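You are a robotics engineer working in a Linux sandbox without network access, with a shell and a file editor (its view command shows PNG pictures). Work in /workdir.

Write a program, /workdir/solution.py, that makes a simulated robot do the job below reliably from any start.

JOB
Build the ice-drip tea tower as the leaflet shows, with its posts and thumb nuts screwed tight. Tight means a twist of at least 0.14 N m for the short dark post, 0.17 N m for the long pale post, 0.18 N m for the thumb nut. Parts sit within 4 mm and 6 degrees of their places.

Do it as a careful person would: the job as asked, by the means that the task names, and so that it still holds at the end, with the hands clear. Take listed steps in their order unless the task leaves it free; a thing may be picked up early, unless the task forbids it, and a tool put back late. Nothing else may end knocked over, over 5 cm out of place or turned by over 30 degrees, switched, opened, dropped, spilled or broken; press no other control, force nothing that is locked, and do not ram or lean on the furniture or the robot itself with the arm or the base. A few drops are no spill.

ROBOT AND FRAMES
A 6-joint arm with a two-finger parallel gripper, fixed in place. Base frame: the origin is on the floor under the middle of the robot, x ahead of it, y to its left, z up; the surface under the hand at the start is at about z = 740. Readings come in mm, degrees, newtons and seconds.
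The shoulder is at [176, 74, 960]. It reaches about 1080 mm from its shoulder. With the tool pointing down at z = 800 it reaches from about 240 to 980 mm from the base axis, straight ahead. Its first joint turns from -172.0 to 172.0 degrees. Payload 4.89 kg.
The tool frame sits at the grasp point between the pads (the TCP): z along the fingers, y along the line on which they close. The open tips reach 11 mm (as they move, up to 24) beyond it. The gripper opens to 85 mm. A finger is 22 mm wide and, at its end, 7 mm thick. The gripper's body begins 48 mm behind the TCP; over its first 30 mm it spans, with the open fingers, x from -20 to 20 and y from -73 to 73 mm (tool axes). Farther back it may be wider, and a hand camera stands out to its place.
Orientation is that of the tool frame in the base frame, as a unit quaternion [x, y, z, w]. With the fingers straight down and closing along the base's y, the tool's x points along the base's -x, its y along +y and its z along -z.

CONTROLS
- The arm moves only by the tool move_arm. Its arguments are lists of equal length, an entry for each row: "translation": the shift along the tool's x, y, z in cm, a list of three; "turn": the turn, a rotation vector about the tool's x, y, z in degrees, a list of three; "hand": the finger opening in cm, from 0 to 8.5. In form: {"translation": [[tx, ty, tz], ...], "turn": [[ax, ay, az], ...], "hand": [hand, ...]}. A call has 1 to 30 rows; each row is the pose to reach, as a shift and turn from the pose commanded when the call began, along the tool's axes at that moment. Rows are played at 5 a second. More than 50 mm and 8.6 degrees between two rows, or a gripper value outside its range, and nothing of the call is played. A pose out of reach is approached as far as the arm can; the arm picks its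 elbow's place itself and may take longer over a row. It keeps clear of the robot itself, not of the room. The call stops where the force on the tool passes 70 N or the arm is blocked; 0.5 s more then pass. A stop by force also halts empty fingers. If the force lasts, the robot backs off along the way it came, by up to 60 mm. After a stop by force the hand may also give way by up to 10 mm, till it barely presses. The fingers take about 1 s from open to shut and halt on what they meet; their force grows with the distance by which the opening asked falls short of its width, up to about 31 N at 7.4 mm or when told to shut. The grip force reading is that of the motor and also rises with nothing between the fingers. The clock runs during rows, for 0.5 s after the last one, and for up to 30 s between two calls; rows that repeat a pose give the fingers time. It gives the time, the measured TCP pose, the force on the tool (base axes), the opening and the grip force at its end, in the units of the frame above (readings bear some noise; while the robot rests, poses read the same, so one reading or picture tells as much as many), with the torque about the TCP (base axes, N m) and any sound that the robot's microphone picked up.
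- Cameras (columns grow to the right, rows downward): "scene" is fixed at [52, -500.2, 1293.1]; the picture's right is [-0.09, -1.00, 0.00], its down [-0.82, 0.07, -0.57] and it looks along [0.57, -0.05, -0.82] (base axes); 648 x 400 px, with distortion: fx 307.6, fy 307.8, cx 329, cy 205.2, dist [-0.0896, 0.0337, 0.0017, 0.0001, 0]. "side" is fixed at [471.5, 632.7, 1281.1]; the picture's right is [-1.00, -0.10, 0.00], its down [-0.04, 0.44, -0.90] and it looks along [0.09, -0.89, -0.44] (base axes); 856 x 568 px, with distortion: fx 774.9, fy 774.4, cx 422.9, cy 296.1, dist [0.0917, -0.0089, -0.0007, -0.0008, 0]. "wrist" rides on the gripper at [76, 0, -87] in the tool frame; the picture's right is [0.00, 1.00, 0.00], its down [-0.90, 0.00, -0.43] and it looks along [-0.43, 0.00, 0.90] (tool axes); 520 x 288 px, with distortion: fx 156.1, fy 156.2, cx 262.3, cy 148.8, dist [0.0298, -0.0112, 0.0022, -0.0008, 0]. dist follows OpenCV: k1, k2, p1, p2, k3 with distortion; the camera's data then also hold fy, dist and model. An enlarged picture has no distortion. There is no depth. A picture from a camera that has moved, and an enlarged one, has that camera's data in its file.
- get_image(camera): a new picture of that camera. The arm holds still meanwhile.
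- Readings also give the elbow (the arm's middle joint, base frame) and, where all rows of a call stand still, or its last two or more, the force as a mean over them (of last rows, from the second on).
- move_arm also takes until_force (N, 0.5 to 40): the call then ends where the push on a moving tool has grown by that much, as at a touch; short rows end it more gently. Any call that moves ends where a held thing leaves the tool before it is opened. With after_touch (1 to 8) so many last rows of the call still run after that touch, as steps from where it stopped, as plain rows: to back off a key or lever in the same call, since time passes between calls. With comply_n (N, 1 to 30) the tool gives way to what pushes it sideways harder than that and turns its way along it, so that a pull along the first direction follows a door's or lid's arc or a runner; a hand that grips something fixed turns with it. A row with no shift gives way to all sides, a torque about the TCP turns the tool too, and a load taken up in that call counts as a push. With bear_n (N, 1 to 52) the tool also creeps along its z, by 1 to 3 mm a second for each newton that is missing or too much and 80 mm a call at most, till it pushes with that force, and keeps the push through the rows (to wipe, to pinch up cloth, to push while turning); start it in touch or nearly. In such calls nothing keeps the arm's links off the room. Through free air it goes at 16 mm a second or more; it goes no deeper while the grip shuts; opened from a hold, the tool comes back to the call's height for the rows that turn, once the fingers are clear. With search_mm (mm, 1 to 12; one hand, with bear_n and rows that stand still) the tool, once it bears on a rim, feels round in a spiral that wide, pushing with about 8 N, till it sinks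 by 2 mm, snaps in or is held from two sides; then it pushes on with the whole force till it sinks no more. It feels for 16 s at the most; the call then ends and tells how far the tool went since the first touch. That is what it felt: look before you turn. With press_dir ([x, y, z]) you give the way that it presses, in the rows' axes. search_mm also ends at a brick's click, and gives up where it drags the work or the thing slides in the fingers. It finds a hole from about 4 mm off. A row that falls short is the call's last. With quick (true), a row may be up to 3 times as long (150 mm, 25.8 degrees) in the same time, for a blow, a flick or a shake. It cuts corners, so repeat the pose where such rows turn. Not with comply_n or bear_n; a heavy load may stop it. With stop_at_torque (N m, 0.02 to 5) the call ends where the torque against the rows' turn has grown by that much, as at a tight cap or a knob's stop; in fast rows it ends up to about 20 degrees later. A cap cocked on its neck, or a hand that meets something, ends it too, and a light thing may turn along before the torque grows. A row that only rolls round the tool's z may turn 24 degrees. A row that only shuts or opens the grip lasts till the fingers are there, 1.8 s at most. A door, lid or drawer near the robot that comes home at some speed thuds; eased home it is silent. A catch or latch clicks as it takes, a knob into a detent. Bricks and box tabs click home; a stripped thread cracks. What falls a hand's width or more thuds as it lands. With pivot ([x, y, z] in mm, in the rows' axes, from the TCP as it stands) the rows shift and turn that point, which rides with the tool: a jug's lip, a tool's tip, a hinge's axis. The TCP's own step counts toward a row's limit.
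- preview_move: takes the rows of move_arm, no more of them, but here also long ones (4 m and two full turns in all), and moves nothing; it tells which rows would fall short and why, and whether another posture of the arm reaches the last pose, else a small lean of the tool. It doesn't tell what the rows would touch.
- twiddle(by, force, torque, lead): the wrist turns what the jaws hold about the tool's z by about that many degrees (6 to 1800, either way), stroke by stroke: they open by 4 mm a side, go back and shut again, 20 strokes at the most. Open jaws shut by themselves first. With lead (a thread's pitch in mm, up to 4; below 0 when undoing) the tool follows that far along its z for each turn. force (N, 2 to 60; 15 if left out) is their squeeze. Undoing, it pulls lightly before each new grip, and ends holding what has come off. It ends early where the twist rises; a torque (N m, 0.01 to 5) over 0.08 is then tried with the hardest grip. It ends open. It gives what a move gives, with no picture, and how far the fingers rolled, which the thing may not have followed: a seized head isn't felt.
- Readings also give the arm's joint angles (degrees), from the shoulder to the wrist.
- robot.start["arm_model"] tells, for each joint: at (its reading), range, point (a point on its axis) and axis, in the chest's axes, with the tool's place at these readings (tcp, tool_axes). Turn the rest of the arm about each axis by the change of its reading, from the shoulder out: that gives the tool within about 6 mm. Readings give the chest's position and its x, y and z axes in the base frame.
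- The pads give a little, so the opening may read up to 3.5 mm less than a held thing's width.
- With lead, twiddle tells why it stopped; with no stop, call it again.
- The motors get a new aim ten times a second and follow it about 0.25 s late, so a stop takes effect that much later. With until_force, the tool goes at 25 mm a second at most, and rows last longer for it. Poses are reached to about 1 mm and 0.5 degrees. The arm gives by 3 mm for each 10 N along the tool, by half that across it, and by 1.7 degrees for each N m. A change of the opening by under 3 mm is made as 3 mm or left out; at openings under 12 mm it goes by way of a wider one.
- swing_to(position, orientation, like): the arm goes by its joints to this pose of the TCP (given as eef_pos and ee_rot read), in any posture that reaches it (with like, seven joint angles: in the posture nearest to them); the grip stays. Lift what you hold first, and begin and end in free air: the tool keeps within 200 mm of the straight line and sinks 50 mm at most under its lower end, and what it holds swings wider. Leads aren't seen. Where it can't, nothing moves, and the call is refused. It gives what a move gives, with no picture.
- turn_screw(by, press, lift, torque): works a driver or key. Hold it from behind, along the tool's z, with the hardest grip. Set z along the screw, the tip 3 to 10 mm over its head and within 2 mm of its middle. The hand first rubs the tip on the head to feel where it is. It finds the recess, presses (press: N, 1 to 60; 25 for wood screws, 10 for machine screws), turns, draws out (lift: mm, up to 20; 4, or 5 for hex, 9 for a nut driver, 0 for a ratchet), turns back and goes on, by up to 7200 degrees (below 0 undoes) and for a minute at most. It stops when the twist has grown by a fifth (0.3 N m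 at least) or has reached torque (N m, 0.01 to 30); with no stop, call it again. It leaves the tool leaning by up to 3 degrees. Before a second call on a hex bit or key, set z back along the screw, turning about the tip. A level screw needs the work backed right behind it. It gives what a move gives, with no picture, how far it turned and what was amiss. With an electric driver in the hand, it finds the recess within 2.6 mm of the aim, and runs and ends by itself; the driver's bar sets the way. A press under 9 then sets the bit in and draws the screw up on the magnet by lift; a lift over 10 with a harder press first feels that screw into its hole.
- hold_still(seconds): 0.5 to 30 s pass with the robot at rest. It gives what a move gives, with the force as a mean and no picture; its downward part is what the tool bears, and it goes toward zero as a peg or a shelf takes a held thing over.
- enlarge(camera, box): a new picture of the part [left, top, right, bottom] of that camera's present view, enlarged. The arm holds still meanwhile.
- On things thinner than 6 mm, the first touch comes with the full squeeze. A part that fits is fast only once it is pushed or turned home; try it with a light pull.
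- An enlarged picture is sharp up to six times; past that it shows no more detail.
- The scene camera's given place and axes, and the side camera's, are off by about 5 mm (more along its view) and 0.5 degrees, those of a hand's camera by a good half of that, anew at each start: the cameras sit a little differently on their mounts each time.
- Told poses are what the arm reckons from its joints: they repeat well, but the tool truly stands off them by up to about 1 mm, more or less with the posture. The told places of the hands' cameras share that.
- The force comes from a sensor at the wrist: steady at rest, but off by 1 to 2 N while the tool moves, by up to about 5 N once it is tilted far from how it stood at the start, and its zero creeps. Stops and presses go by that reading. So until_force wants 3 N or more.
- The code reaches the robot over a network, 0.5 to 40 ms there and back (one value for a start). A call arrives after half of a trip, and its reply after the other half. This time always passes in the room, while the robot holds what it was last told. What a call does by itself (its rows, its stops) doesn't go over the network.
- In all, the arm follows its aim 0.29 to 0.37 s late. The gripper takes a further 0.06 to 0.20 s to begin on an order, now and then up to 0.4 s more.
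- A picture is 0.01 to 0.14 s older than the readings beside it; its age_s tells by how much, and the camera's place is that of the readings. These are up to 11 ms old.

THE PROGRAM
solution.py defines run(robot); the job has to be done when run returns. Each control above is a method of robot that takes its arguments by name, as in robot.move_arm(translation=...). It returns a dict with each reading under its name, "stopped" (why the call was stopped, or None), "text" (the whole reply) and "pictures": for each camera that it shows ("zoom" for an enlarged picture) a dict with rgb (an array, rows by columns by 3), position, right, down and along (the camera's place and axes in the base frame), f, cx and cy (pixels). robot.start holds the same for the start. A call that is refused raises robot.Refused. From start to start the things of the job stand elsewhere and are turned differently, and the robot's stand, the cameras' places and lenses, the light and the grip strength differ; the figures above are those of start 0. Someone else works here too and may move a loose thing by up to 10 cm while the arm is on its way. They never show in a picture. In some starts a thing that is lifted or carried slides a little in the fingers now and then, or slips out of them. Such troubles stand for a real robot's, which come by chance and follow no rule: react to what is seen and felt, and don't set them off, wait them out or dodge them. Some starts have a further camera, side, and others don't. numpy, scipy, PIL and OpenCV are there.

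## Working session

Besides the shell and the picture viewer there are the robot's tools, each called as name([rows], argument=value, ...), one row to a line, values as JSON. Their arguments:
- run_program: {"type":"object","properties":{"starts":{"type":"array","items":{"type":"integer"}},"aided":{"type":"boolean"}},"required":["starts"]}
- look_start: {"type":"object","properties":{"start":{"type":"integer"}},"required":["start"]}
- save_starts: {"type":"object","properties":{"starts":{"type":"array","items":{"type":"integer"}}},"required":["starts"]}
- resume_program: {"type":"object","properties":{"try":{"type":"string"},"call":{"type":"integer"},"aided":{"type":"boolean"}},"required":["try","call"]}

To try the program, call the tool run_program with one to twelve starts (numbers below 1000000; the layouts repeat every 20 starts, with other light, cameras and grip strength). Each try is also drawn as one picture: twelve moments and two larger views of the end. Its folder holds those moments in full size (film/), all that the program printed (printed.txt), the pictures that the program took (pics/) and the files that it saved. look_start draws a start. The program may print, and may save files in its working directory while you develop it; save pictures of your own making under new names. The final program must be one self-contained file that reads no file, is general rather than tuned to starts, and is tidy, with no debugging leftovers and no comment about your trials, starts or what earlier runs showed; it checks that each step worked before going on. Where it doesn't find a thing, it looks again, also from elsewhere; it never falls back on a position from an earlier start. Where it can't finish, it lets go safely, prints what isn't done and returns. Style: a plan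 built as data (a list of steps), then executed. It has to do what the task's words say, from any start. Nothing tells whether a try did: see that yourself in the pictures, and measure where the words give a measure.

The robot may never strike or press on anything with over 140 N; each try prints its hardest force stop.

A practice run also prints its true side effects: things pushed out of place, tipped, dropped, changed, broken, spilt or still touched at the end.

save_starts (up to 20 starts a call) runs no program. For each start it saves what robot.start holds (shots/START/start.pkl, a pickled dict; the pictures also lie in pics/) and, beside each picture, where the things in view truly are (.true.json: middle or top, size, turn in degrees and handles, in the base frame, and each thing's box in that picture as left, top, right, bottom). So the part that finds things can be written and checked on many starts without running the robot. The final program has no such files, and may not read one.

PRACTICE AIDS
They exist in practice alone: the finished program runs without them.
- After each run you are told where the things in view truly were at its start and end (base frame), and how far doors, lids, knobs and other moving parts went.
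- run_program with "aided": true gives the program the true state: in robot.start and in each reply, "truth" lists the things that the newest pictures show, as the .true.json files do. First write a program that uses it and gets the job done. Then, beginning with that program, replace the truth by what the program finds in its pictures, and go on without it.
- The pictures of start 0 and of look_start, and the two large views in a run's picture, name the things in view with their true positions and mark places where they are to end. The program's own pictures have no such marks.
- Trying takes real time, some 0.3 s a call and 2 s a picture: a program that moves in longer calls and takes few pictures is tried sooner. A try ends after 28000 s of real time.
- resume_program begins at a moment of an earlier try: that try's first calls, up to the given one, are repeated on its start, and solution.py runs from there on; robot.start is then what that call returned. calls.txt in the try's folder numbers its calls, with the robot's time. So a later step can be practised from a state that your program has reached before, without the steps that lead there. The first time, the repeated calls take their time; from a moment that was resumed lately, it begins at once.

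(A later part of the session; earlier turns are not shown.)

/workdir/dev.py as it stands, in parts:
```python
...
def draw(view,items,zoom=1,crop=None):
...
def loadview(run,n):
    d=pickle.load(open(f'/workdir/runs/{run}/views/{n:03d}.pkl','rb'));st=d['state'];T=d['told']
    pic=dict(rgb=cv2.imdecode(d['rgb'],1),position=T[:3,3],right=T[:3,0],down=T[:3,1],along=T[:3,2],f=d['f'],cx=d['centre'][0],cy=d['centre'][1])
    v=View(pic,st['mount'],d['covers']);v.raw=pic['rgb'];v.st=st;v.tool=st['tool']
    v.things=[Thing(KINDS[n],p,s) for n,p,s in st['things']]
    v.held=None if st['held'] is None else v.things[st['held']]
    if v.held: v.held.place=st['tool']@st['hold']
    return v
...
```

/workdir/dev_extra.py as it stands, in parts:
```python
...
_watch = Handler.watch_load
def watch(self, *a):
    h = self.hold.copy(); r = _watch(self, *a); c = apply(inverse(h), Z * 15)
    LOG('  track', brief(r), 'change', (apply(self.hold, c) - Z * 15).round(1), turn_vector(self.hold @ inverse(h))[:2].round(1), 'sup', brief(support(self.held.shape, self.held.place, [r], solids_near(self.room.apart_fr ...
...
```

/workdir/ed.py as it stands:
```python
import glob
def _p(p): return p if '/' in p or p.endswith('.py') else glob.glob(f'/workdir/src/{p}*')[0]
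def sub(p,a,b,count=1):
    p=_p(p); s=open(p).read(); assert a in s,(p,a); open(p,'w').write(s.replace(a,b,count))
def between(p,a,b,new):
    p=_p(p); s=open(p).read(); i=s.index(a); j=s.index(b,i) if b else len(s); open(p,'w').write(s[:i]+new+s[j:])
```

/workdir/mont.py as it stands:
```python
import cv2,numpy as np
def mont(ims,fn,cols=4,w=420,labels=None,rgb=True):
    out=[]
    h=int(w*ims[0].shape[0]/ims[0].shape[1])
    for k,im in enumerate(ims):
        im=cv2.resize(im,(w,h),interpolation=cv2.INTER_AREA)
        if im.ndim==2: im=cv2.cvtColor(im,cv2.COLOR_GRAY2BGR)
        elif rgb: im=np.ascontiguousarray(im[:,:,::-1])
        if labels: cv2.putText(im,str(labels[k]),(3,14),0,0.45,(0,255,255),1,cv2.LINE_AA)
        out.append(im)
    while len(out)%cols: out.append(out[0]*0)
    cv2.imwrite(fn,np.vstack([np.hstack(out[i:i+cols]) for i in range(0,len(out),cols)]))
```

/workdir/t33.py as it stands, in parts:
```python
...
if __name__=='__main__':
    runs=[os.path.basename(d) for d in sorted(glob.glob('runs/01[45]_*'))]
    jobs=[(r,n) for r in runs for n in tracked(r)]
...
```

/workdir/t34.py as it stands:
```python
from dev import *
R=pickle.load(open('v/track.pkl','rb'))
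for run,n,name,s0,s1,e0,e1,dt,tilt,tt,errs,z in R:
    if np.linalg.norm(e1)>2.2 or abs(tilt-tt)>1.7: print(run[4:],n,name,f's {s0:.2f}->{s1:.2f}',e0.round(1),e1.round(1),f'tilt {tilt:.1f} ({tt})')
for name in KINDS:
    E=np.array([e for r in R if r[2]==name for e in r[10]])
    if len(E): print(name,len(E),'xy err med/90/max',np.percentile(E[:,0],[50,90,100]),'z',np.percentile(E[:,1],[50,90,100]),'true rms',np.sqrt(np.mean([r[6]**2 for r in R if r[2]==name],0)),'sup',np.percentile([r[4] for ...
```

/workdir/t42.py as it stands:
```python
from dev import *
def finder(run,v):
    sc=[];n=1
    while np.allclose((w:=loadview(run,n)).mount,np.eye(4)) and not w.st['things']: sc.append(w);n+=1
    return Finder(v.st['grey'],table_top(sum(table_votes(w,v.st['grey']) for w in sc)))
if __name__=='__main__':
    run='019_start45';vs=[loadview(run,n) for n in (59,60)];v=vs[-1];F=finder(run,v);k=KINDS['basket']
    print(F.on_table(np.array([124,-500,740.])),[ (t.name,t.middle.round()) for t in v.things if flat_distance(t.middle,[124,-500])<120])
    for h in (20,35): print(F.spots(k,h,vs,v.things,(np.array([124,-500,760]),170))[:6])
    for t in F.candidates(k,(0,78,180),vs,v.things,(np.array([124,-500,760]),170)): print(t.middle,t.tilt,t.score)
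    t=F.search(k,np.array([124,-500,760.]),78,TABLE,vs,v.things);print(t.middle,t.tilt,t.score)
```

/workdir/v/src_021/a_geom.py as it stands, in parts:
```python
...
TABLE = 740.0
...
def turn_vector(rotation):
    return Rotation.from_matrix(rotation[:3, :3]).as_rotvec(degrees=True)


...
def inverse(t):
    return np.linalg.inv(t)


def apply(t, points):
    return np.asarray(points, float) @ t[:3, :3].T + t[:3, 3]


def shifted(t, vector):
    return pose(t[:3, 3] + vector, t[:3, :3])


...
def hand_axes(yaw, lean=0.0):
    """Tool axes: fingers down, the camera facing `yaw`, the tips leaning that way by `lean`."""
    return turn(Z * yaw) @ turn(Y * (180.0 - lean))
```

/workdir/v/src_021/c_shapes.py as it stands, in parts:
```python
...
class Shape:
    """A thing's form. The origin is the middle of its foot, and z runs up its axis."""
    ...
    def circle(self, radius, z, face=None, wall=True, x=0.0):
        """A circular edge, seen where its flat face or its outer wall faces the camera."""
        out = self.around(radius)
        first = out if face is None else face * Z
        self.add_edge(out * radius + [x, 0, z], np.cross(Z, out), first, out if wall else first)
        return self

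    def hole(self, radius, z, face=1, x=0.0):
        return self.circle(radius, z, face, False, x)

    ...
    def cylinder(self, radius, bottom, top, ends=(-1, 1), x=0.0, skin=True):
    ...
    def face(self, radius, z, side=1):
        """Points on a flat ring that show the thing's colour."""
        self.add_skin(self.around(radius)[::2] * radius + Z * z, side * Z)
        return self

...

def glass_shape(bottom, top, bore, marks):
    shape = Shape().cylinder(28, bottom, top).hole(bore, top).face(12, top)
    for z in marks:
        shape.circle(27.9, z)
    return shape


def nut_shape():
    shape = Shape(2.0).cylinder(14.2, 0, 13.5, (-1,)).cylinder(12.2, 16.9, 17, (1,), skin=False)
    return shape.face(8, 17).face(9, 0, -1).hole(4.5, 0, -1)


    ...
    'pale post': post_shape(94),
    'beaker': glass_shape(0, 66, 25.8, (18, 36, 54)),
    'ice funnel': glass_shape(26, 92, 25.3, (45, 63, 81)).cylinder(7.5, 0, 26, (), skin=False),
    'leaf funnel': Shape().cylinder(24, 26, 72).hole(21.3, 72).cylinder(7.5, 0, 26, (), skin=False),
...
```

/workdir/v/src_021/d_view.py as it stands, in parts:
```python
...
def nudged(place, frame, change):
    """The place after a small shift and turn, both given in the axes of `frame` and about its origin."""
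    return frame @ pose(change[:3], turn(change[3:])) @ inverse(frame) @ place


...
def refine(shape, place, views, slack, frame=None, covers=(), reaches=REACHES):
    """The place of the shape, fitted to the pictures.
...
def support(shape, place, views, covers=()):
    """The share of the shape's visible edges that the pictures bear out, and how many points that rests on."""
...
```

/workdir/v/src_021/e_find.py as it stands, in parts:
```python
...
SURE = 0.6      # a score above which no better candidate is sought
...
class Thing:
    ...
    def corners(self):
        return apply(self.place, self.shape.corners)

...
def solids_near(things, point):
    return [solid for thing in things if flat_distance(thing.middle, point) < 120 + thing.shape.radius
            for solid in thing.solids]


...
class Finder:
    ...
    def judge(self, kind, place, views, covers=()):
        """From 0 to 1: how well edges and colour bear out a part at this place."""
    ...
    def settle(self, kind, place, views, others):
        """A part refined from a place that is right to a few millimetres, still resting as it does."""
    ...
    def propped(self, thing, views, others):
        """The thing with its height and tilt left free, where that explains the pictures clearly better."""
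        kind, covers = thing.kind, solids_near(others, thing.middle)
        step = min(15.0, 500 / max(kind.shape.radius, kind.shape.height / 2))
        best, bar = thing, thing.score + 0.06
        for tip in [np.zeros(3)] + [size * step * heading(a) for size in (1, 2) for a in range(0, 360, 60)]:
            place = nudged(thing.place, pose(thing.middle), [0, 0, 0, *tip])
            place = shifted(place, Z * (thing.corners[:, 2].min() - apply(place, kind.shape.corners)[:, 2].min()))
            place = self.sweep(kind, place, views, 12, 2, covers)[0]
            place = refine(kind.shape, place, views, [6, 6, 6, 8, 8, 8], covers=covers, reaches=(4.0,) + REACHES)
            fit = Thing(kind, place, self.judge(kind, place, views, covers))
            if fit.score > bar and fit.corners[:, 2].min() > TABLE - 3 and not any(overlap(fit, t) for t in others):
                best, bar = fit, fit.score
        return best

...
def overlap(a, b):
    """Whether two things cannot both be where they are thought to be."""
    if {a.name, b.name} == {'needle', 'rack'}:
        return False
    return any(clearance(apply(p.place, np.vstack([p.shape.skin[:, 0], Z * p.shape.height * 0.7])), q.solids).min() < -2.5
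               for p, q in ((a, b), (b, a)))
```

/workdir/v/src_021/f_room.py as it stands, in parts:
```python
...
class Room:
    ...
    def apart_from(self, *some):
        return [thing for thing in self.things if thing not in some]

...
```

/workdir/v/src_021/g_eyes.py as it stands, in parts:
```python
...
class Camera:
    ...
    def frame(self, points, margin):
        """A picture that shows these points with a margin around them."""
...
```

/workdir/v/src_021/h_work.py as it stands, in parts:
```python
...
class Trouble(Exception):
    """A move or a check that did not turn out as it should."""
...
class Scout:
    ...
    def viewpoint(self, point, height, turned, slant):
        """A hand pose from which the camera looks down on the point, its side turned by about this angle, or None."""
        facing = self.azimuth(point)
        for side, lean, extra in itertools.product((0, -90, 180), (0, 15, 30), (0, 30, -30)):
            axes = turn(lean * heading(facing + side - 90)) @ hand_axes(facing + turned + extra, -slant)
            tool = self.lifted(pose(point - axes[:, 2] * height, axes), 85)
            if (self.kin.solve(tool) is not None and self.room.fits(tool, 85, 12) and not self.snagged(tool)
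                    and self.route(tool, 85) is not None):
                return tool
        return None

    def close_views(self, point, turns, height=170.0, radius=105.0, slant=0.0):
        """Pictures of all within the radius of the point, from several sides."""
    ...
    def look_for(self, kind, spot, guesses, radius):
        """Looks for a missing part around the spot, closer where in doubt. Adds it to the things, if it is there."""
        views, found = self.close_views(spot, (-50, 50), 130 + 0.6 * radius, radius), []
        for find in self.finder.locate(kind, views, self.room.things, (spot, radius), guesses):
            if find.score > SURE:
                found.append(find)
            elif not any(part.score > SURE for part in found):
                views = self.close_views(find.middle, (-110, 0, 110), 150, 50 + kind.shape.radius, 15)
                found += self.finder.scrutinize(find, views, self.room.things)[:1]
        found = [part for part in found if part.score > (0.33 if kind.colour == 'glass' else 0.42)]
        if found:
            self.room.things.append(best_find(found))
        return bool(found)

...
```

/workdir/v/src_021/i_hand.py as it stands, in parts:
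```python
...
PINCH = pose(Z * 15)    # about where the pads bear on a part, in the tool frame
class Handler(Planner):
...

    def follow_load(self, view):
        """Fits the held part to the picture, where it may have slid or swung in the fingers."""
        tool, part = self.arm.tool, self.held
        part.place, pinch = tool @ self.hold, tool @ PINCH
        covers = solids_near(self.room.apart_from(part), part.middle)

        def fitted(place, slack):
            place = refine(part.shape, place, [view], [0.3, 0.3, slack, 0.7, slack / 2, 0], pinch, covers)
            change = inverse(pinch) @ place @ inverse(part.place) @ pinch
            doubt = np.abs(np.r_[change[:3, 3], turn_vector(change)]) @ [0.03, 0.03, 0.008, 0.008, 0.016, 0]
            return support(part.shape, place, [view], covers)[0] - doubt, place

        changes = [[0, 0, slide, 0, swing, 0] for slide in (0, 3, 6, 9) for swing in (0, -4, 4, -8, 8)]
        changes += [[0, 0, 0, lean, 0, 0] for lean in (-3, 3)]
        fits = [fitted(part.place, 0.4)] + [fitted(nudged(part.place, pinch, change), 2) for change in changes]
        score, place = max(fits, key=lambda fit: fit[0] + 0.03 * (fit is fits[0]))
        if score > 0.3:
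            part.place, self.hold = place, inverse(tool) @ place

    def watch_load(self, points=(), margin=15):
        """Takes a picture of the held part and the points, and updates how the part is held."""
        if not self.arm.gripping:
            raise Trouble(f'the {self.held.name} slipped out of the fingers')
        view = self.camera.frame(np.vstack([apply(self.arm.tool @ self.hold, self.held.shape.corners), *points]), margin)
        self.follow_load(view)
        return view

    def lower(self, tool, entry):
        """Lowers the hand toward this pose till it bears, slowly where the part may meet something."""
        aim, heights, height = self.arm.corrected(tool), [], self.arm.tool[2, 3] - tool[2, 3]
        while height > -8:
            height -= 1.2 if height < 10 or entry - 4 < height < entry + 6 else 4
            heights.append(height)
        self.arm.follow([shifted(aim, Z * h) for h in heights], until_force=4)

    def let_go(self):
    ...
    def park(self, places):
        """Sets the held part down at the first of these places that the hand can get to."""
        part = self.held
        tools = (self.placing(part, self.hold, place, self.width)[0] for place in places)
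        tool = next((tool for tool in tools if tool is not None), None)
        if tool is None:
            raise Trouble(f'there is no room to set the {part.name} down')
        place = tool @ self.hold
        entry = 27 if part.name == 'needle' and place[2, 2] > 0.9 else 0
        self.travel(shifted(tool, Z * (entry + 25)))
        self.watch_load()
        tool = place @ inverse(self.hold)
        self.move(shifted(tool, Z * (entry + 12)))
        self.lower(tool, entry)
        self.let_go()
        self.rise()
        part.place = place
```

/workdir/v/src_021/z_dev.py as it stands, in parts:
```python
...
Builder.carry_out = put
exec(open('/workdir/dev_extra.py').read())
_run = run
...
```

```bash
cd /workdir && sed -i "s#glob.glob('runs/01\[45\]_\*')#glob.glob('runs/015_*')+glob.glob('runs/021_*')#" t33.py && time python3 t33.py && python3 t34.py
```

```text
475 0.4851736691242096
start61 157 needle s 0.43->0.60 [-0.4  1.1  0.2] [ 0.7 -1.2  0.3] tilt 3.2 (0)
start65 165 needle s 0.31->0.57 [0.9 1.6 0. ] [0.1 0.9 0.1] tilt 1.2 (3)
start70 35 dark post s 0.42->0.78 [0.3 0.2 1.9] [-0.9  1.1  1.8] tilt 0.2 (0)
start70 174 needle s 0.60->0.62 [-1.   2.1  0. ] [-1.   2.3  0.2] tilt 0.3 (2)
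start70 175 needle s 0.33->0.55 [-1.2  1.9 -0. ] [-1.5  2.1 -0.3] tilt 0.7 (1)
start76 102 plate s 0.53->0.93 [-0.6 -0.5  0.1] [-0.4 -1.   9.1] tilt 3.4 (0)
start76 103 plate s 0.32->0.32 [ 0.1 -0.8  9.7] [ 0.2 -0.9  9.7] tilt 0.2 (3)
start76 104 plate s 0.00->0.70 [ 0.1 -0.5  9.2] [-0.1 -1.5  9.9] tilt 3.6 (3)
start76 105 plate s 0.29->0.29 [ 0.2 -0.7 10. ] [ 0.2 -0.7 10. ] tilt 0.3 (7)
start76 106 plate s 0.34->0.58 [ 0.  -1.   9.8] [-0.1 -2.7 11.3] tilt 4.8 (8)
start76 107 plate s 0.24->0.24 [ 0.4 -0.7 11.9] [ 0.4 -0.7 11.9] tilt 0.2 (13)
start76 108 plate s 0.48->0.51 [ 0.6 -2.2 11.6] [ 0.2 -2.1 11.8] tilt 2.7 (11)
start76 109 plate s 0.22->0.22 [-0.8 -0.8 11.6] [-0.8 -0.8 11.6] tilt 0.1 (13)
start76 110 plate s 0.29->0.38 [ 0.2 -0.4 12.3] [ 1.2 -0.3 12.1] tilt 6.7 (17)
start76 111 plate s 0.23->0.23 [ 0.5 -1.5 11.9] [ 0.5 -1.5 11.9] tilt 0.1 (11)
start76 112 plate s 0.34->0.53 [-0.5 -2.3 11.5] [ 0.2 -1.9 11.3] tilt 4.9 (7)
start76 113 plate s 0.26->0.26 [ 1.4 -0.1 11.5] [ 1.4 -0.1 11.5] tilt 0.2 (11)
start76 167 ice funnel s 0.34->0.54 [-0.6 -2.8  2.3] [-0.6 -2.9  1.9] tilt 3.9 (0)
start76 168 ice funnel s 0.53->0.76 [-0.6 -2.4  2.4] [-0.1 -0.6  0.8] tilt 2.0 (4)
start76 169 ice funnel s 0.76->0.77 [-0.1 -0.7  0.9] [-0.1 -0.7  0.8] tilt 2.2 (4)
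start76 184 needle s 0.48->0.62 [-0.5 -0.1  0.1] [1.7 1.  0.2] tilt 2.9 (1)
start77 44 dark post s 0.39->0.70 [-1.1  1.3 -0.8] [-1.2  2.  -0. ] tilt 0.2 (1)
start77 48 dark post s 0.47->0.75 [ 0.1  2.  -3.7] [0.3 2.1 0.9] tilt 0.1 (0)
start77 49 dark post s 0.71->0.77 [-0.3  2.1  1. ] [-0.4  2.1  0.6] tilt 0.2 (0)
start77 79 pale post s 0.75->0.77 [0.4 2.3 0.9] [0.5 2.1 0.7] tilt 0.3 (0)
start77 99 leaf funnel s 0.29->0.90 [1.3 2.9 0. ] [ 1.3  2.2 -0.2] tilt 3.7 (5)
start79 154 needle s 0.44->0.66 [-0.6  2.3  0.4] [-1.4  2.2  0.4] tilt 1.3 (2)
shelf 114 xy err med/90/max [0.11 0.27 0.62] z [0.09 0.45 1.06] true rms [0.5  0.65 0.29] sup [0.7  0.84]
ring 100 xy err med/90/max [0.45 0.93 1.43] z [0.44 0.9  1.4 ] true rms [0.45 0.72 0.43] sup [0.78 0.86]
plate 78 xy err med/90/max [0.64 1.73 3.76] z [0.66 3.98 9.66] true rms [0.44 1.02 6.14] sup [0.22 0.78]
dark post 206 xy err med/90/max [0.16 0.48 2.43] z [0.3  0.77 2.53] true rms [0.67 0.77 0.61] sup [0.63 0.78]
lid 46 xy err med/90/max [0.41 0.71 1.03] z [0.37 0.73 1.15] true rms [0.6  0.74 0.36] sup [0.75 0.83]
pale post 76 xy err med/90/max [0.18 0.43 1.42] z [0.35 1.05 1.45] true rms [0.58 0.82 0.5 ] sup [0.72 0.78]
nut 62 xy err med/90/max [0.26 0.6  1.18] z [0.29 0.54 1.08] true rms [0.55 0.84 0.39] sup [0.79 0.85]
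beaker 62 xy err med/90/max [0.38 1.12 6.32] z [0.2  0.52 5.39] true rms [0.42 0.85 0.66] sup [0.05 0.76]
ice funnel 50 xy err med/90/max [0.19 2.52 6.58] z [0.11 0.52 1.75] true rms [0.53 0.94 0.72] sup [0.54 0.71]
basket 52 xy err med/90/max [0.35 0.9  1.73] z [0.27 0.63 0.87] true rms [0.44 0.72 0.28] sup [0.62 0.73]
leaf funnel 60 xy err med/90/max [0.25 0.42 0.68] z [0.11 0.36 2.71] true rms [0.53 1.06 0.46] sup [0.62 0.79]
needle 44 xy err med/90/max [1.98 5.18 9.65] z [0.37 1.05 3.03] true rms [0.78 1.12 0.33] sup [0.52 0.63]
real	7m1.383s
user	11m18.484s
sys	0m3.191s
```

```bash
cd /workdir && python3 - <<'E'
from ed import *
between('i_hand','    def follow_load(self, view):','    def lower(self','''    def follow_load(self, view):
        """Fits the held part to the picture, where it may have slid or swung in the fingers. Tells whether it fits."""
        tool, part = self.arm.tool, self.held
        part.place, pinch = tool @ self.hold, tool @ PINCH
        covers = solids_near(self.room.apart_from(part), part.middle)
        usual = support(part.shape, part.place, [view], covers)[1]

        def fitted(change, slack=2.0):
            place = nudged(part.place, pinch, change)
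            place = refine(part.shape, place, [view], [0.3, 0.3, slack, 0.7, slack / 2, 0], pinch, covers)
            change = inverse(pinch) @ place @ inverse(part.place) @ pinch
            doubt = np.abs(np.r_[change[:3, 3], turn_vector(change)]) @ [0.03, 0.03, 0.008, 0.008, 0.016, 0]
            share, count = support(part.shape, place, [view], covers)
            return share * min(1.0, count / (0.85 * usual + 1)) - doubt - 0.03 * (slack > 1), place

        fits = [fitted(np.zeros(6), 0.4)] + [fitted([0, 0, 0, lean, 0, 0]) for lean in (-3, 3)]
        for slides, swings in ((range(-3, 10, 3), range(-8, 9, 4)), (range(-9, 16, 4), range(-18, 19, 6))):
            fits += [fitted([0, 0, slide, 0, swing, 0]) for slide in slides for swing in swings]
            score, place = max(fits, key=lambda fit: fit[0])
            if score > 0.42:
                break
        if score > 0.3:
            part.place, self.hold = place, inverse(tool) @ place
        return score > 0.3

    def watch_load(self, points=(), margin=15, strict=True):
        """Takes a picture of the held part and the points, and updates how the part is held."""
        if not self.arm.gripping:
            raise Trouble(f'the {self.held.name} slipped out of the fingers')
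        view = self.camera.frame(np.vstack([apply(self.arm.tool @ self.hold, self.held.shape.corners), *points]), margin)
        if not self.follow_load(view) and strict:
            raise Trouble(f'the {self.held.name} does not sit in the fingers as it was taken')
        return view

''')
sub('i_hand',"""(entry + 25)))
        self.watch_load()""","""(entry + 25)))
        self.watch_load(strict=False)""")
between('c_shapes','def glass_shape','def nut_shape','''def glass_shape(bottom, top, bore, marks, ends):
    shape = Shape().cylinder(28, bottom, top, ends).hole(bore, top).face(12, top)
    for z in marks:
        shape.circle(27.9, z)
    return shape


''')
sub('c_shapes',"glass_shape(0, 66, 25.8, (18, 36, 54)),","glass_shape(2, 66, 25.8, (18, 36, 54), (1,)).cylinder(26, 0, 0.5, (-1,), skin=False).face(12, 0, -1),")
sub('c_shapes',"glass_shape(26, 92, 25.3, (45, 63, 81))","glass_shape(26, 92, 25.3, (45, 63, 81), (-1, 1))")
sub('h_work',"hand_axes(facing + turned + extra, -slant)","hand_axes(facing + turned + extra, slant)")
sub('h_work',"""            if find.score > SURE:
                found.append(find)
            elif not any(part.score > SURE for part in found):
                views = self.close_views(find.middle, (-110, 0, 110), 150, 50 + kind.shape.radius, 15)""","""            if find.score > SURE and kind.colour != 'glass':
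                found.append(find)
            elif not any(part.score > SURE for part in found):
                views = self.close_views(find.middle, (-110, 0, 110), 130, 50 + kind.shape.radius, 20)""")
sub('/workdir/dev_extra.py',"""def watch(self, *a):
    h = self.hold.copy(); r = _watch(self, *a);""","""def watch(self, *a, **k):
    h = self.hold.copy(); r = _watch(self, *a, **k);""")
E
time python3 t33.py && python3 t34.py
```

```text
475 0.4300485712526308
start61 157 needle s 0.43->0.60 [-0.4  1.1  0.2] [ 0.7 -1.2  0.3] tilt 3.2 (0)
start65 165 needle s 0.31->0.57 [0.9 1.6 0. ] [0.1 0.9 0.1] tilt 1.2 (3)
start70 35 dark post s 0.42->0.78 [0.3 0.2 1.9] [-0.9  1.1  1.8] tilt 0.2 (0)
start70 174 needle s 0.60->0.62 [-1.   2.1  0. ] [-1.   2.3  0.2] tilt 0.3 (2)
start70 175 needle s 0.33->0.55 [-1.2  1.9 -0. ] [-1.5  2.1 -0.3] tilt 0.7 (1)
start76 104 plate s 0.00->0.70 [ 0.1 -0.5  9.2] [-0.1 -1.5  9.9] tilt 3.6 (3)
start76 108 plate s 0.48->0.51 [ 0.6 -2.2 11.6] [ 0.2 -2.1 11.8] tilt 2.7 (11)
start76 112 plate s 0.34->0.53 [-0.5 -2.3 11.5] [ 0.2 -1.9 11.3] tilt 4.9 (7)
start76 168 ice funnel s 0.53->0.76 [-0.6 -2.4  2.4] [-0.1 -0.6  0.8] tilt 2.0 (4)
start76 169 ice funnel s 0.76->0.77 [-0.1 -0.7  0.9] [-0.1 -0.7  0.8] tilt 2.2 (4)
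start76 184 needle s 0.48->0.62 [-0.5 -0.1  0.1] [1.7 1.  0.2] tilt 2.9 (1)
start77 44 dark post s 0.39->0.70 [-1.1  1.3 -0.8] [-1.2  2.  -0. ] tilt 0.2 (1)
start77 48 dark post s 0.47->0.75 [ 0.1  2.  -3.7] [0.3 2.1 0.9] tilt 0.1 (0)
start77 49 dark post s 0.71->0.77 [-0.3  2.1  1. ] [-0.4  2.1  0.6] tilt 0.2 (0)
start77 79 pale post s 0.75->0.77 [0.4 2.3 0.9] [0.5 2.1 0.7] tilt 0.3 (0)
start77 99 leaf funnel s 0.29->0.91 [1.3 2.9 0. ] [ 1.3  2.  -0.2] tilt 3.9 (5)
start79 154 needle s 0.44->0.66 [-0.6  2.3  0.4] [-1.4  2.2  0.4] tilt 1.3 (2)
shelf 114 xy err med/90/max [0.11 0.26 0.62] z [0.1  0.45 1.06] true rms [0.5  0.65 0.29] sup [0.7  0.84]
ring 100 xy err med/90/max [0.51 0.95 1.43] z [0.5  0.92 1.4 ] true rms [0.45 0.72 0.43] sup [0.78 0.86]
plate 78 xy err med/90/max [0.51 1.26 3.06] z [ 0.47  1.29 12.24] true rms [0.32 0.89 3.08] sup [0.51 0.79]
dark post 206 xy err med/90/max [0.16 0.48 2.43] z [0.3  0.77 2.53] true rms [0.67 0.77 0.61] sup [0.63 0.78]
lid 46 xy err med/90/max [0.44 0.75 1.03] z [0.41 0.77 1.15] true rms [0.6  0.74 0.36] sup [0.75 0.83]
pale post 76 xy err med/90/max [0.18 0.43 1.42] z [0.35 1.05 1.45] true rms [0.58 0.82 0.5 ] sup [0.72 0.78]
nut 62 xy err med/90/max [0.25 0.61 1.18] z [0.3  0.54 1.08] true rms [0.55 0.84 0.39] sup [0.79 0.85]
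beaker 62 xy err med/90/max [0.35 1.11 7.95] z [0.16 0.58 2.84] true rms [0.45 0.87 0.66] sup [0.04 0.77]
ice funnel 50 xy err med/90/max [0.19 1.4  4.74] z [0.11 0.39 1.23] true rms [0.52 0.75 0.61] sup [0.6  0.71]
basket 52 xy err med/90/max [0.35 0.9  1.73] z [0.27 0.63 0.87] true rms [0.44 0.72 0.28] sup [0.62 0.73]
leaf funnel 60 xy err med/90/max [0.23 0.42 1.54] z [0.1  0.36 2.26] true rms [0.52 1.05 0.46] sup [0.62 0.79]
needle 44 xy err med/90/max [2.02 6.57 9.65] z [0.45 1.32 3.93] true rms [0.78 1.12 0.33] sup [0.52 0.63]
real	5m46.452s
user	10m8.351s
sys	0m2.111s
```

```bash
cd /workdir && grep -n "put ice funnel" -A42 runs/021_start76/log.txt | cut -c1-200; grep -n "<ice funnel" runs/021_start76/log.txt | head -3 | cut -c1-200
```

```text
414:[1362.8 c474 p154] > put ice funnel
415-[1362.8 c474 p154]  > choose ice funnel
416-[1362.8 c474 p154]  < choose (<grasp ice funnel yaw-59 lean12 skew102 open76 along0>,T[ 296.8 -602.8  768. ]) 
417-[1362.8 c474 p154]  > take <grasp ice funnel yaw-59 lean12 skew102 open76 along0>
418-[1367.7 c476 p155]     confirm view155 True <ice funnel [ 512.9 -806.2  768. ] tilt90 s0.58> moved [-0.1 -0.4  0. ] 0.2 TRUE d[ 0.1 -0.8  0. ] tilt90
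419-[1369.2 c478 p156]     confirm view156 True <ice funnel [ 513.8 -807.6  768. ] tilt90 s0.61> moved [ 1.  -1.3  0. ] -0.1 TRUE d[-0.8  0.6  0. ] tilt90
420-[1372.2 c479 p156]     . move 11 hand 76.0 {'until_force': 5}   [ 518.1 -815.8  775.3] F [-0.1 -0.4  1. ] op 76.0 0.1 
421-[1372.2 c480 p157]     confirm view157 True <ice funnel [ 513.8 -807.7  768. ] tilt90 s0.63> moved [-0.  -0.1  0. ] 0.2 TRUE d[-0.8  0.7  0. ] tilt90
422-[1373.8 c481 p157]     . move 1 hand 47.0    [ 518.  -815.8  774.9] F [0.4 0.  1.4] op 56.0 22.0 
423-[1373.8 c481 p157]  < take True 
424-[1375.1 c482 p157]  > park (T[ 296.8 -602.8  768. ],T[ 280. -560.  740.],T[ 160. -720.  740.],T[ 180. -620.  740.],T[ 720. -280.  740.],T[ 660. -200.  740.])
425-[1382.6 c485 p158]     track view158 change [ 0.1 -0.1  0.1] [0.2 0.2] sup 0.60 z53.6 tilt90.1 TRUE d[ 0.2 -1.7 -0.5] tilt90
426-[1386.4 c487 p158]     . move 15 hand 47.0 {'until_force': 4} stopped in row 10: TOUCH  [ 276.5 -552.1  775.1] F [-0.3  0.6 -1.9] op 55.6 21.4 
427-[1388.0 c488 p158]     . move 1 hand 58.0    [ 276.5 -552.1  775.1] F [0.1 0.5 1. ] op 58.4 0.3 
428-[1389.3 c489 p158]     . move 1 hand 68.0    [ 276.5 -552.1  775.1] F [0.2 0.7 0.9] op 68.5 0.0 
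429-[1391.0 c490 p158]  > find_again <ice funnel [ 280. -560.  768.] tilt90 s0.63>
430-[1391.9 c491 p158]   > look_for <<run_path>.Kind object at 0x7fecf353e5d0> [ 280. -560.  768.] (T[ 296.8 -602.8  768. ]) 170
431-[1399.7 c495 p160]      locate ice funnel (view159,view160) (<ice funnel [ 271.9 -563.3  765.4] tilt89 s0.53>) TRUE d[ 1.1 -1.7  2.6] tilt90
432-[1417.1 c502 p163]      locate closer (view161,view162,view163) (<ice funnel [ 272.7 -564.   765.6] tilt90 s0.55>) TRUE d[ 0.3 -1.   2.4] tilt90
433-[1417.1 c502 p163]   < look_for True cpu10.4
434-[1417.1 c502 p163]  < find_again None cpu10.4
435-[1417.1 c502 p163]  > choose ice funnel
436-[1417.1 c502 p163]  < choose (<grasp ice funnel yaw291 lean36 skew54 open76 along0>,None) 
437-[1417.1 c502 p163]  > take <grasp ice funnel yaw291 lean36 skew54 open76 along0>
438-[1427.5 c504 p164]     confirm view164 True <ice funnel [ 272.4 -565.5  765.6] tilt90 s0.56> moved [-0.3 -1.6  0. ] -0.1 TRUE d[0.6 0.5 2.4] tilt90
439-[1429.0 c506 p165]     confirm view165 True <ice funnel [ 273.  -568.6  765.6] tilt90 s0.41> moved [ 0.6 -3.   0. ] -0.4 TRUE d[0.  3.6 2.4] tilt90
440-[1432.3 c507 p165]     . move 12 hand 76.0 {'until_force': 5}   [ 264.5 -545.3  769.3] F [-0.3 -0.6  0.2] op 76.4 0.0 
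441-[1432.3 c508 p166]     confirm view166 True <ice funnel [ 272.6 -567.   765.6] tilt90 s0.38> moved [-0.3  1.6  0. ] 0.1 TRUE d[0.4 2.  2.4] tilt90
442-[1435.3 c510 p166]     . move 1 hand 47.0    [ 264.2 -543.5  769.5] F [-0.3 -1.7  0.7] op 55.6 25.0 
443-[1435.3 c510 p166]  < take True 
444-[1436.6 c511 p166]  > insert ice funnel
445-[1441.2 c513 p167]     track view167 change [ 0.1  0.  -1.5] [0.1 4.1] sup 0.54 z246.2 tilt3.9 TRUE d[-0.6 -2.9  1.9] tilt0
446-[1441.2 c513 p167]     tower (view167) True base moved [-0.1 -0.3] -0.01 TRUE d[-0.6 -0.3  0.5] tilt0
447-[1446.0 c515 p167]     . move 20 hand 47.0 {'until_force': 4} stopped in row 10: TOUCH  [ 547.3 -466.8 1033.4] F [-0.4  1.9 -1.6] op 55.6 25.3 
448-[1446.0 c516 p168]     track view168 change [ 0.2 -0.3 -1.8] [-0.6 -2. ] sup 0.76 z224.3 tilt2.0 TRUE d[-0.1 -0.6  0.8] tilt4
449-[1448.8 c517 p168]     . move 6 hand 47.0 {'bear_n': 5, 'press_dir': [-0.7664910158085771, 0.001033906948374741, 0.642254197122259]}   [ 547.3 -466.7 1033.3] F [-0.2  2.1  3.7] op 55.6 25.2 
450-[1448.8 c518 p169]     track view169 change [ 0. -0. -0.] [ 0.  -0.1] sup 0.77 z224.2 tilt2.2 TRUE d[-0.1 -0.7  0.8] tilt4
451-[1457.1 c519 p169]     . move 6 hand 47.0 {'bear_n': 5, 'press_dir': [-0.7657211232067839, -0.0003261529657408446, 0.6431726479718988], 'search_mm': 3} stopped in row 6: it sank and bears again, o
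452-[1457.1 c520 p170]     track view170 change [-0.2  0.3 -1.6] [0.6 0.2] sup 0.79 z199.4 tilt1.1 TRUE d[-0.   1.4 -0.4] tilt0
453-[1457.1 c520 p170]  < insert None cpu3.8
454-[1459.5 c521 p170]    . move 1 hand 58.0    [ 546.2 -463.8 1007.7] F [0.  1.8 0.9] op 58.0 0.0 
455-[1460.6 c522 p170]    . move 1 hand 68.0    [ 546.2 -463.7 1007.7] F [-0.3  1.6  0.6] op 68.0 0.0 
456-[1471.0 c528 p172]    tower (view171,view172) True base moved [0.  0.2] 0.0 TRUE d[-0.7 -0.5  0.5] tilt0
5:[  68.5 c41 p19]     locate ice funnel (view18,view19) (<ice funnel [ 512.6 -805.8  768. ] tilt90 s0.53>) TRUE d[ 0.4 -1.2  0. ] tilt90
6:[  86.5 c48 p22]     locate closer (view20,view21,view22) (<ice funnel [ 513.  -805.8  768. ] tilt90 s0.60>) TRUE d[-0.  -1.2  0. ] tilt90
28:[  86.5 c48 p22]      <ice funnel [ 513.  -805.8  768. ] tilt90 s0.60>
```

```bash
cd /workdir && grep -n "put second nut" -A42 runs/021_start70/log.txt | cut -c1-250
```

```text
373:[1170.6 c425 p139] > put second nut
374-[1170.6 c425 p139]  > choose second nut
375-[1170.6 c425 p139]  < choose (<grasp nut yaw329 lean0 skew0 open48 along0>,None) 
376-[1170.6 c425 p139]  > take <grasp nut yaw329 lean0 skew0 open48 along0>
377-[1175.3 c427 p140]     confirm view140 True <nut [ 514.1 -127.9  748.5] tilt0 s0.87> moved [ 0.5 -0.3  0. ] 0.0 TRUE d[-1.1 -0.1 -0.5] tilt0
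378-[1177.0 c429 p141]     confirm view141 True <nut [ 514.  -128.2  748.5] tilt0 s0.84> moved [-0.1 -0.3  0. ] 0.0 TRUE d[-1.   0.2 -0.5] tilt0
379-[1179.1 c430 p141]     . move 6 hand 48.0 {'until_force': 5}   [ 513.8 -128.3  766.6] F [0.5 0.3 0.9] op 47.6 0.1 
380-[1179.1 c431 p142]     confirm view142 True <nut [ 514.2 -128.4  748.5] tilt0 s0.83> moved [ 0.2 -0.1  0. ] 0.0 TRUE d[-1.2  0.4 -0.5] tilt0
381-[1180.6 c432 p142]     . move 1 hand 19.0    [ 513.7 -128.3  766.6] F [0.2 0.5 1. ] op 28.9 29.6 
382-[1180.6 c432 p142]  < take True 
383-[1181.9 c433 p142]  > insert second nut
384-[1185.3 c435 p143]     track view143 change [-0.  -0.  -0.3] [-0.2  0. ] sup 0.86 z248.2 tilt0.2 TRUE d[0.1 1.6 0.3] tilt0
385-[1185.3 c435 p143]     tower (view143) True base moved [-0.2 -0.4] -0.07 TRUE d[-0.7  0.3  0.5] tilt0
386-[1189.2 c437 p143]     . move 19 hand 19.0 {'until_force': 4} stopped in row 7: TOUCH  [ 512.6 -436.   992.8] F [0.4 0.5 1. ] op 28.9 30.0 
387-[1189.2 c438 p144]     track view144 change [-0.  -0.1 -0.2] [-0.1  0.1] sup 0.86 z226.7 tilt0.2 TRUE d[-0.7  1.6 -0.2] tilt0
388-[1191.8 c439 p144]     . move 6 hand 19.0 {'bear_n': 5, 'press_dir': [0.00046401438444591825, 0.008932276900583918, 0.9999599987599616]}   [ 512.6 -436.1  992.7] F [-0.1  0.8  5.2] op 28.9 29.8 
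389-[1191.8 c440 p145]     track view145 change [-0.   0.  -0.1] [0.  0.1] sup 0.87 z226.7 tilt0.2 TRUE d[ 0.2  0.7 -1.2] tilt0
390-[1206.2 c441 p145]     . move 6 hand 19.0 {'bear_n': 5, 'press_dir': [0.0022040749385479107, 0.00794627017318589, 0.9999659988439608], 'search_mm': 3} stopped in row 6: it sank and bears again, or is held from two sides [-2.4, -3.1, -0.1] [ 510.3
391-[1206.2 c442 p146]     track view146 change [-0.  -0.  -0.2] [-0. -0.] sup 0.86 z224.2 tilt0.6 TRUE d[-0.4  1.3 -0.7] tilt0
392-[1208.3 c443 p146]    . move 1 hand 30.0    [ 511.1 -440.5  990. ] F [0.7 0.8 0.1] op 29.9 0.0 
393-[1209.5 c444 p146]    . move 1 hand 40.0    [ 511.1 -440.5  990. ] F [0.8 0.8 0. ] op 40.1 0.1 
394-[1209.5 c444 p146]  > screw second nut <nut [ 510.4 -440.3  972.7] tilt1 s0.83>
395-[1209.5 c445 p147]     member (view147) nut 0.87 on base [-79.3  -0.6 224.1] tilt0.0 TRUE d[-0.2  1.  -0.6] tilt0
396-[1278.1 c447 p147]     . twiddle {'by': 1800, 'force': 20, 'torque': 0.261, 'lead': 1.25} t: 1278.1 | eef_pos: [509.7, -439.2, 986.8] | mean force: [0.49, 0.43, 0.3] | wrist_torque: [0.01, 0.02, 0.0] | opening: 43.9 | fingers rolled: 1050.0 | str
397-[1350.2 c449 p147]     . twiddle {'by': 1800, 'force': 20, 'torque': 0.261, 'lead': 1.25} t: 1350.2 | eef_pos: [509.7, -439.2, 984.0] | mean force: [0.43, 0.3, 0.54] | wrist_torque: [-0.01, 0.02, 0.0] | opening: 43.9 | fingers rolled: 1050.0 | st
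398-[1370.2 c451 p147]     . twiddle {'by': 1800, 'force': 20, 'torque': 0.261, 'lead': 1.25} t: 1370.2 | eef_pos: [509.6, -439.5, 982.5] | mean force: [0.31, 0.66, 0.58] | wrist_torque: [-0.05, 0.07, -0.01] | opening: 43.5 | fingers rolled: 76.0 | s
399-[1380.2 c457 p149]    tower (view148,view149) True base moved [ 0.4 -6. ] -4.41 TRUE d[-0.1  0.4  0.5] tilt0
400-[1380.2 c457 p149]    member (view148,view149) nut 0.75 on base [-75.2  -1.3 216. ] tilt0.0 TRUE d[ 0.2  0.4 -0.5] tilt0
401-[1380.2 c457 p149]    member (view148,view149) nut 0.77 on base [-75.4  -1.4 216.3] tilt0.9 TRUE d[ 0.2  0.5 -0.8] tilt0
402-[1380.2 c457 p149] < put None cpu5.0
403-[1380.2 c457 p149] > put upper ring
404-[1380.2 c457 p149]  > choose upper ring
405-[1380.2 c457 p149]  < choose (<grasp ring yaw274 lean0 skew0 open62 along0>,None) 
406-[1380.2 c457 p149]  > take <grasp ring yaw274 lean0 skew0 open62 along0>
407-[1387.0 c460 p150]     confirm view150 True <ring [ 222.9 -487.6  749. ] tilt0 s0.95> moved [ 0.1 -1.1  0. ] 0.0 TRUE d[0.1 0.6 0. ] tilt0
408-[1388.7 c462 p151]     confirm view151 True <ring [ 222.8 -488.1  749. ] tilt0 s0.92> moved [-0.1 -0.5  0. ] 0.0 TRUE d[0.2 1.1 0. ] tilt0
409-[1390.4 c463 p151]     . move 4 hand 62.0 {'until_force': 5}   [ 222.9 -488.2  772.5] F [0.4 0.3 1. ] op 61.5 0.1 
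410-[1390.4 c464 p152]     confirm view152 True <ring [ 223. -488.  749.] tilt0 s0.90> moved [0.2 0.1 0. ] 0.0 TRUE d[-0.  1.  0.] tilt0
411-[1392.8 c465 p152]     . move 1 hand 33.0    [ 222.9 -488.1  772.5] F [0.4 0.7 1.2] op 41.1 30.9 
412-[1392.8 c465 p152]  < take True 
413-[1394.1 c466 p152]  > insert upper ring
414-[1397.5 c468 p153]     track view153 change [ 0.2 -0.1 -0.2] [-0.2  0. ] sup 0.83 z238.4 tilt0.5 TRUE d[-0.5  0.8 -0.4] tilt0
415-[1397.5 c468 p153]     tower (view153) True base moved [ 0.5 -0.3] 0.01 TRUE d[-0.7  0.7  0.5] tilt0
```

```bash
cd /workdir && python3 - <<'E'
from dev import *
ims=[]
for n in (155,157,161,164,166,167):
    v=loadview('021_start76',n);t=[t for t in v.things if t.name=='ice funnel']
    tr=[x for x in v.st['truth'] if x['name']=='ice funnel'][0]
    if n==155: print(tr)
    if not t: t=[x for x in loadview('021_start76',164).things if x.name=='ice funnel']
    t=t[0];p=shifted(t.place,tr['centre']-t.middle) if n!=167 else t.place
    v.rgb=v.raw.astype(np.float32)
    ims.append(cv2.resize(draw(v,[(t.shape,p)],4,(tr['centre'],62)),(530,530)))
mont(ims,'v/a.png',cols=3,w=530)
E
```

```text
{'name': 'ice funnel', 'centre': [513.0, -807.0, 768.0], 'size': [56.0, 56.0, 92.0], 'yaw': -149.0, 'tilt': 90, 'foot_top_z': [732.0, 804.0]}
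```

View /workdir/v/a.png

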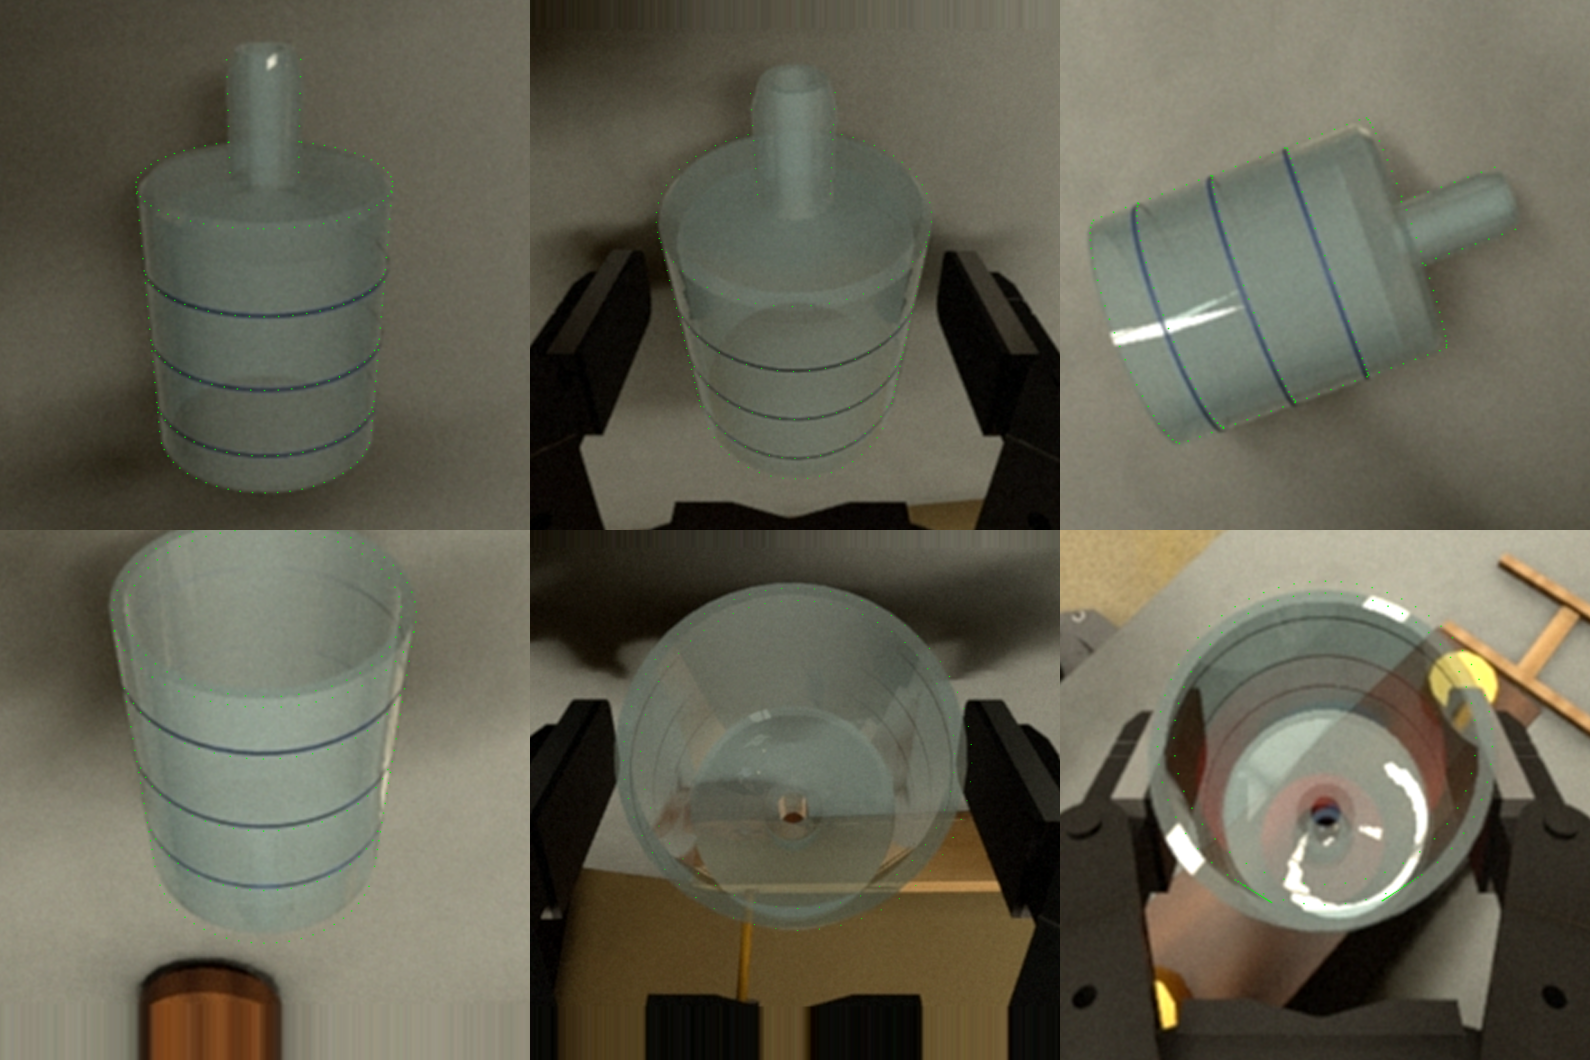

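```bash
cd /workdir && python3 - <<'E'
from ed import *
between('c_shapes','def glass_shape','def nut_shape','''def glass_shape(bottom, top, bore, marks):
    shape = Shape().cylinder(28, bottom + 2, top, (1,)).cylinder(26, bottom, bottom + 0.5, (-1,), skin=False)
    for z in marks:
        shape.circle(27.9, z)
    return shape.hole(bore, top).face(12, top).face(18, bottom, -1)


''')
sub('c_shapes',"glass_shape(2, 66, 25.8, (18, 36, 54), (1,)).cylinder(26, 0, 0.5, (-1,), skin=False).face(12, 0, -1),","glass_shape(0, 66, 25.8, (18, 36, 54)),")
sub('c_shapes',"glass_shape(26, 92, 25.3, (45, 63, 81), (-1, 1))","glass_shape(26, 92, 25.3, (45, 63, 81))")
sub('e_find',"""            fit = Thing(kind, place, self.judge(kind, place, views, covers))
            if fit.score > bar and fit.corners[:, 2].min() > TABLE - 3 and not any(overlap(fit, t) for t in others):
""","""            sunk = TABLE - apply(place, kind.shape.corners)[:, 2].min()
            fit = self.settle(kind, shifted(place, Z * max(0.0, sunk)), views, others)
            if fit.score > bar and sunk < 4 and not any(overlap(fit, t) for t in others):
""")
E
cat t47.py; time python3 t47.py runs/021_start7[06] runs/021_start6[15] 2>&1 | tail -30
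```

```text
# offline: redo the survey's inventory on recorded runs, compare with the recorded result
from t42 import *
from multiprocessing import Pool
def one(run):
    vs=[];n=1
    while np.allclose((w:=loadview(run,n)).mount,np.eye(4)): vs.append(w);n+=1
    sf=sorted(glob.glob(f'runs/{run}/state_*.pkl'),key=lambda f:int(f.split('_')[-1][:-4]))
    if not sf: return run
    st=pickle.load(open(sf[0],'rb'))
    for v in vs: v.mount=st['mount'];v.told=shifted(v.told,-st['bias'])
    F=finder(run,w);old=[Thing(KINDS[n],p,s) for n,p,s in st['things']];things=[t for t in old if t.name in('base','leaflet')];t0=time.process_time()
    d=F.inventory(vs,things,KINDS.values(),0.45);out=[]
    for o in old:
        c=[t for t in things if t.name==o.name and np.linalg.norm(t.middle-o.middle)<3 and abs(t.tilt-o.tilt)<5]
        if not c or c[0].score<0.52: out.append(f'{o.name}:{c[0].score if c else 0:.2f}')
    return f"{run} {len(things)}/{len(old)} {out} doubts {[(t.name,round(t.score,2),round(t.tilt)) for t in d]} {time.process_time()-t0:.0f}s"
if __name__=='__main__':
    with Pool(2) as P:
        for t in P.imap(one,[os.path.basename(r) for r in sys.argv[1:]]): print(t,flush=True)
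021_start70 20/20 ['beaker:0.48', 'ice funnel:0.47'] doubts [] 21s
021_start76 19/20 ['beaker:0.47', 'ice funnel:0.00'] doubts [('ice funnel', 0.39, 90), ('ice funnel', 0.18, 51), ('ice funnel', 0.17, 180)] 13s
021_start61 20/20 ['beaker:0.48', 'ice funnel:0.46'] doubts [] 11s
021_start65 19/20 ['ice funnel:0.00'] doubts [('ice funnel', 0.4, 0), ('ice funnel', 0.27, 180), ('ice funnel', 0.18, 51)] 10s
real	0m43.049s
user	0m57.317s
sys	0m0.928s
```

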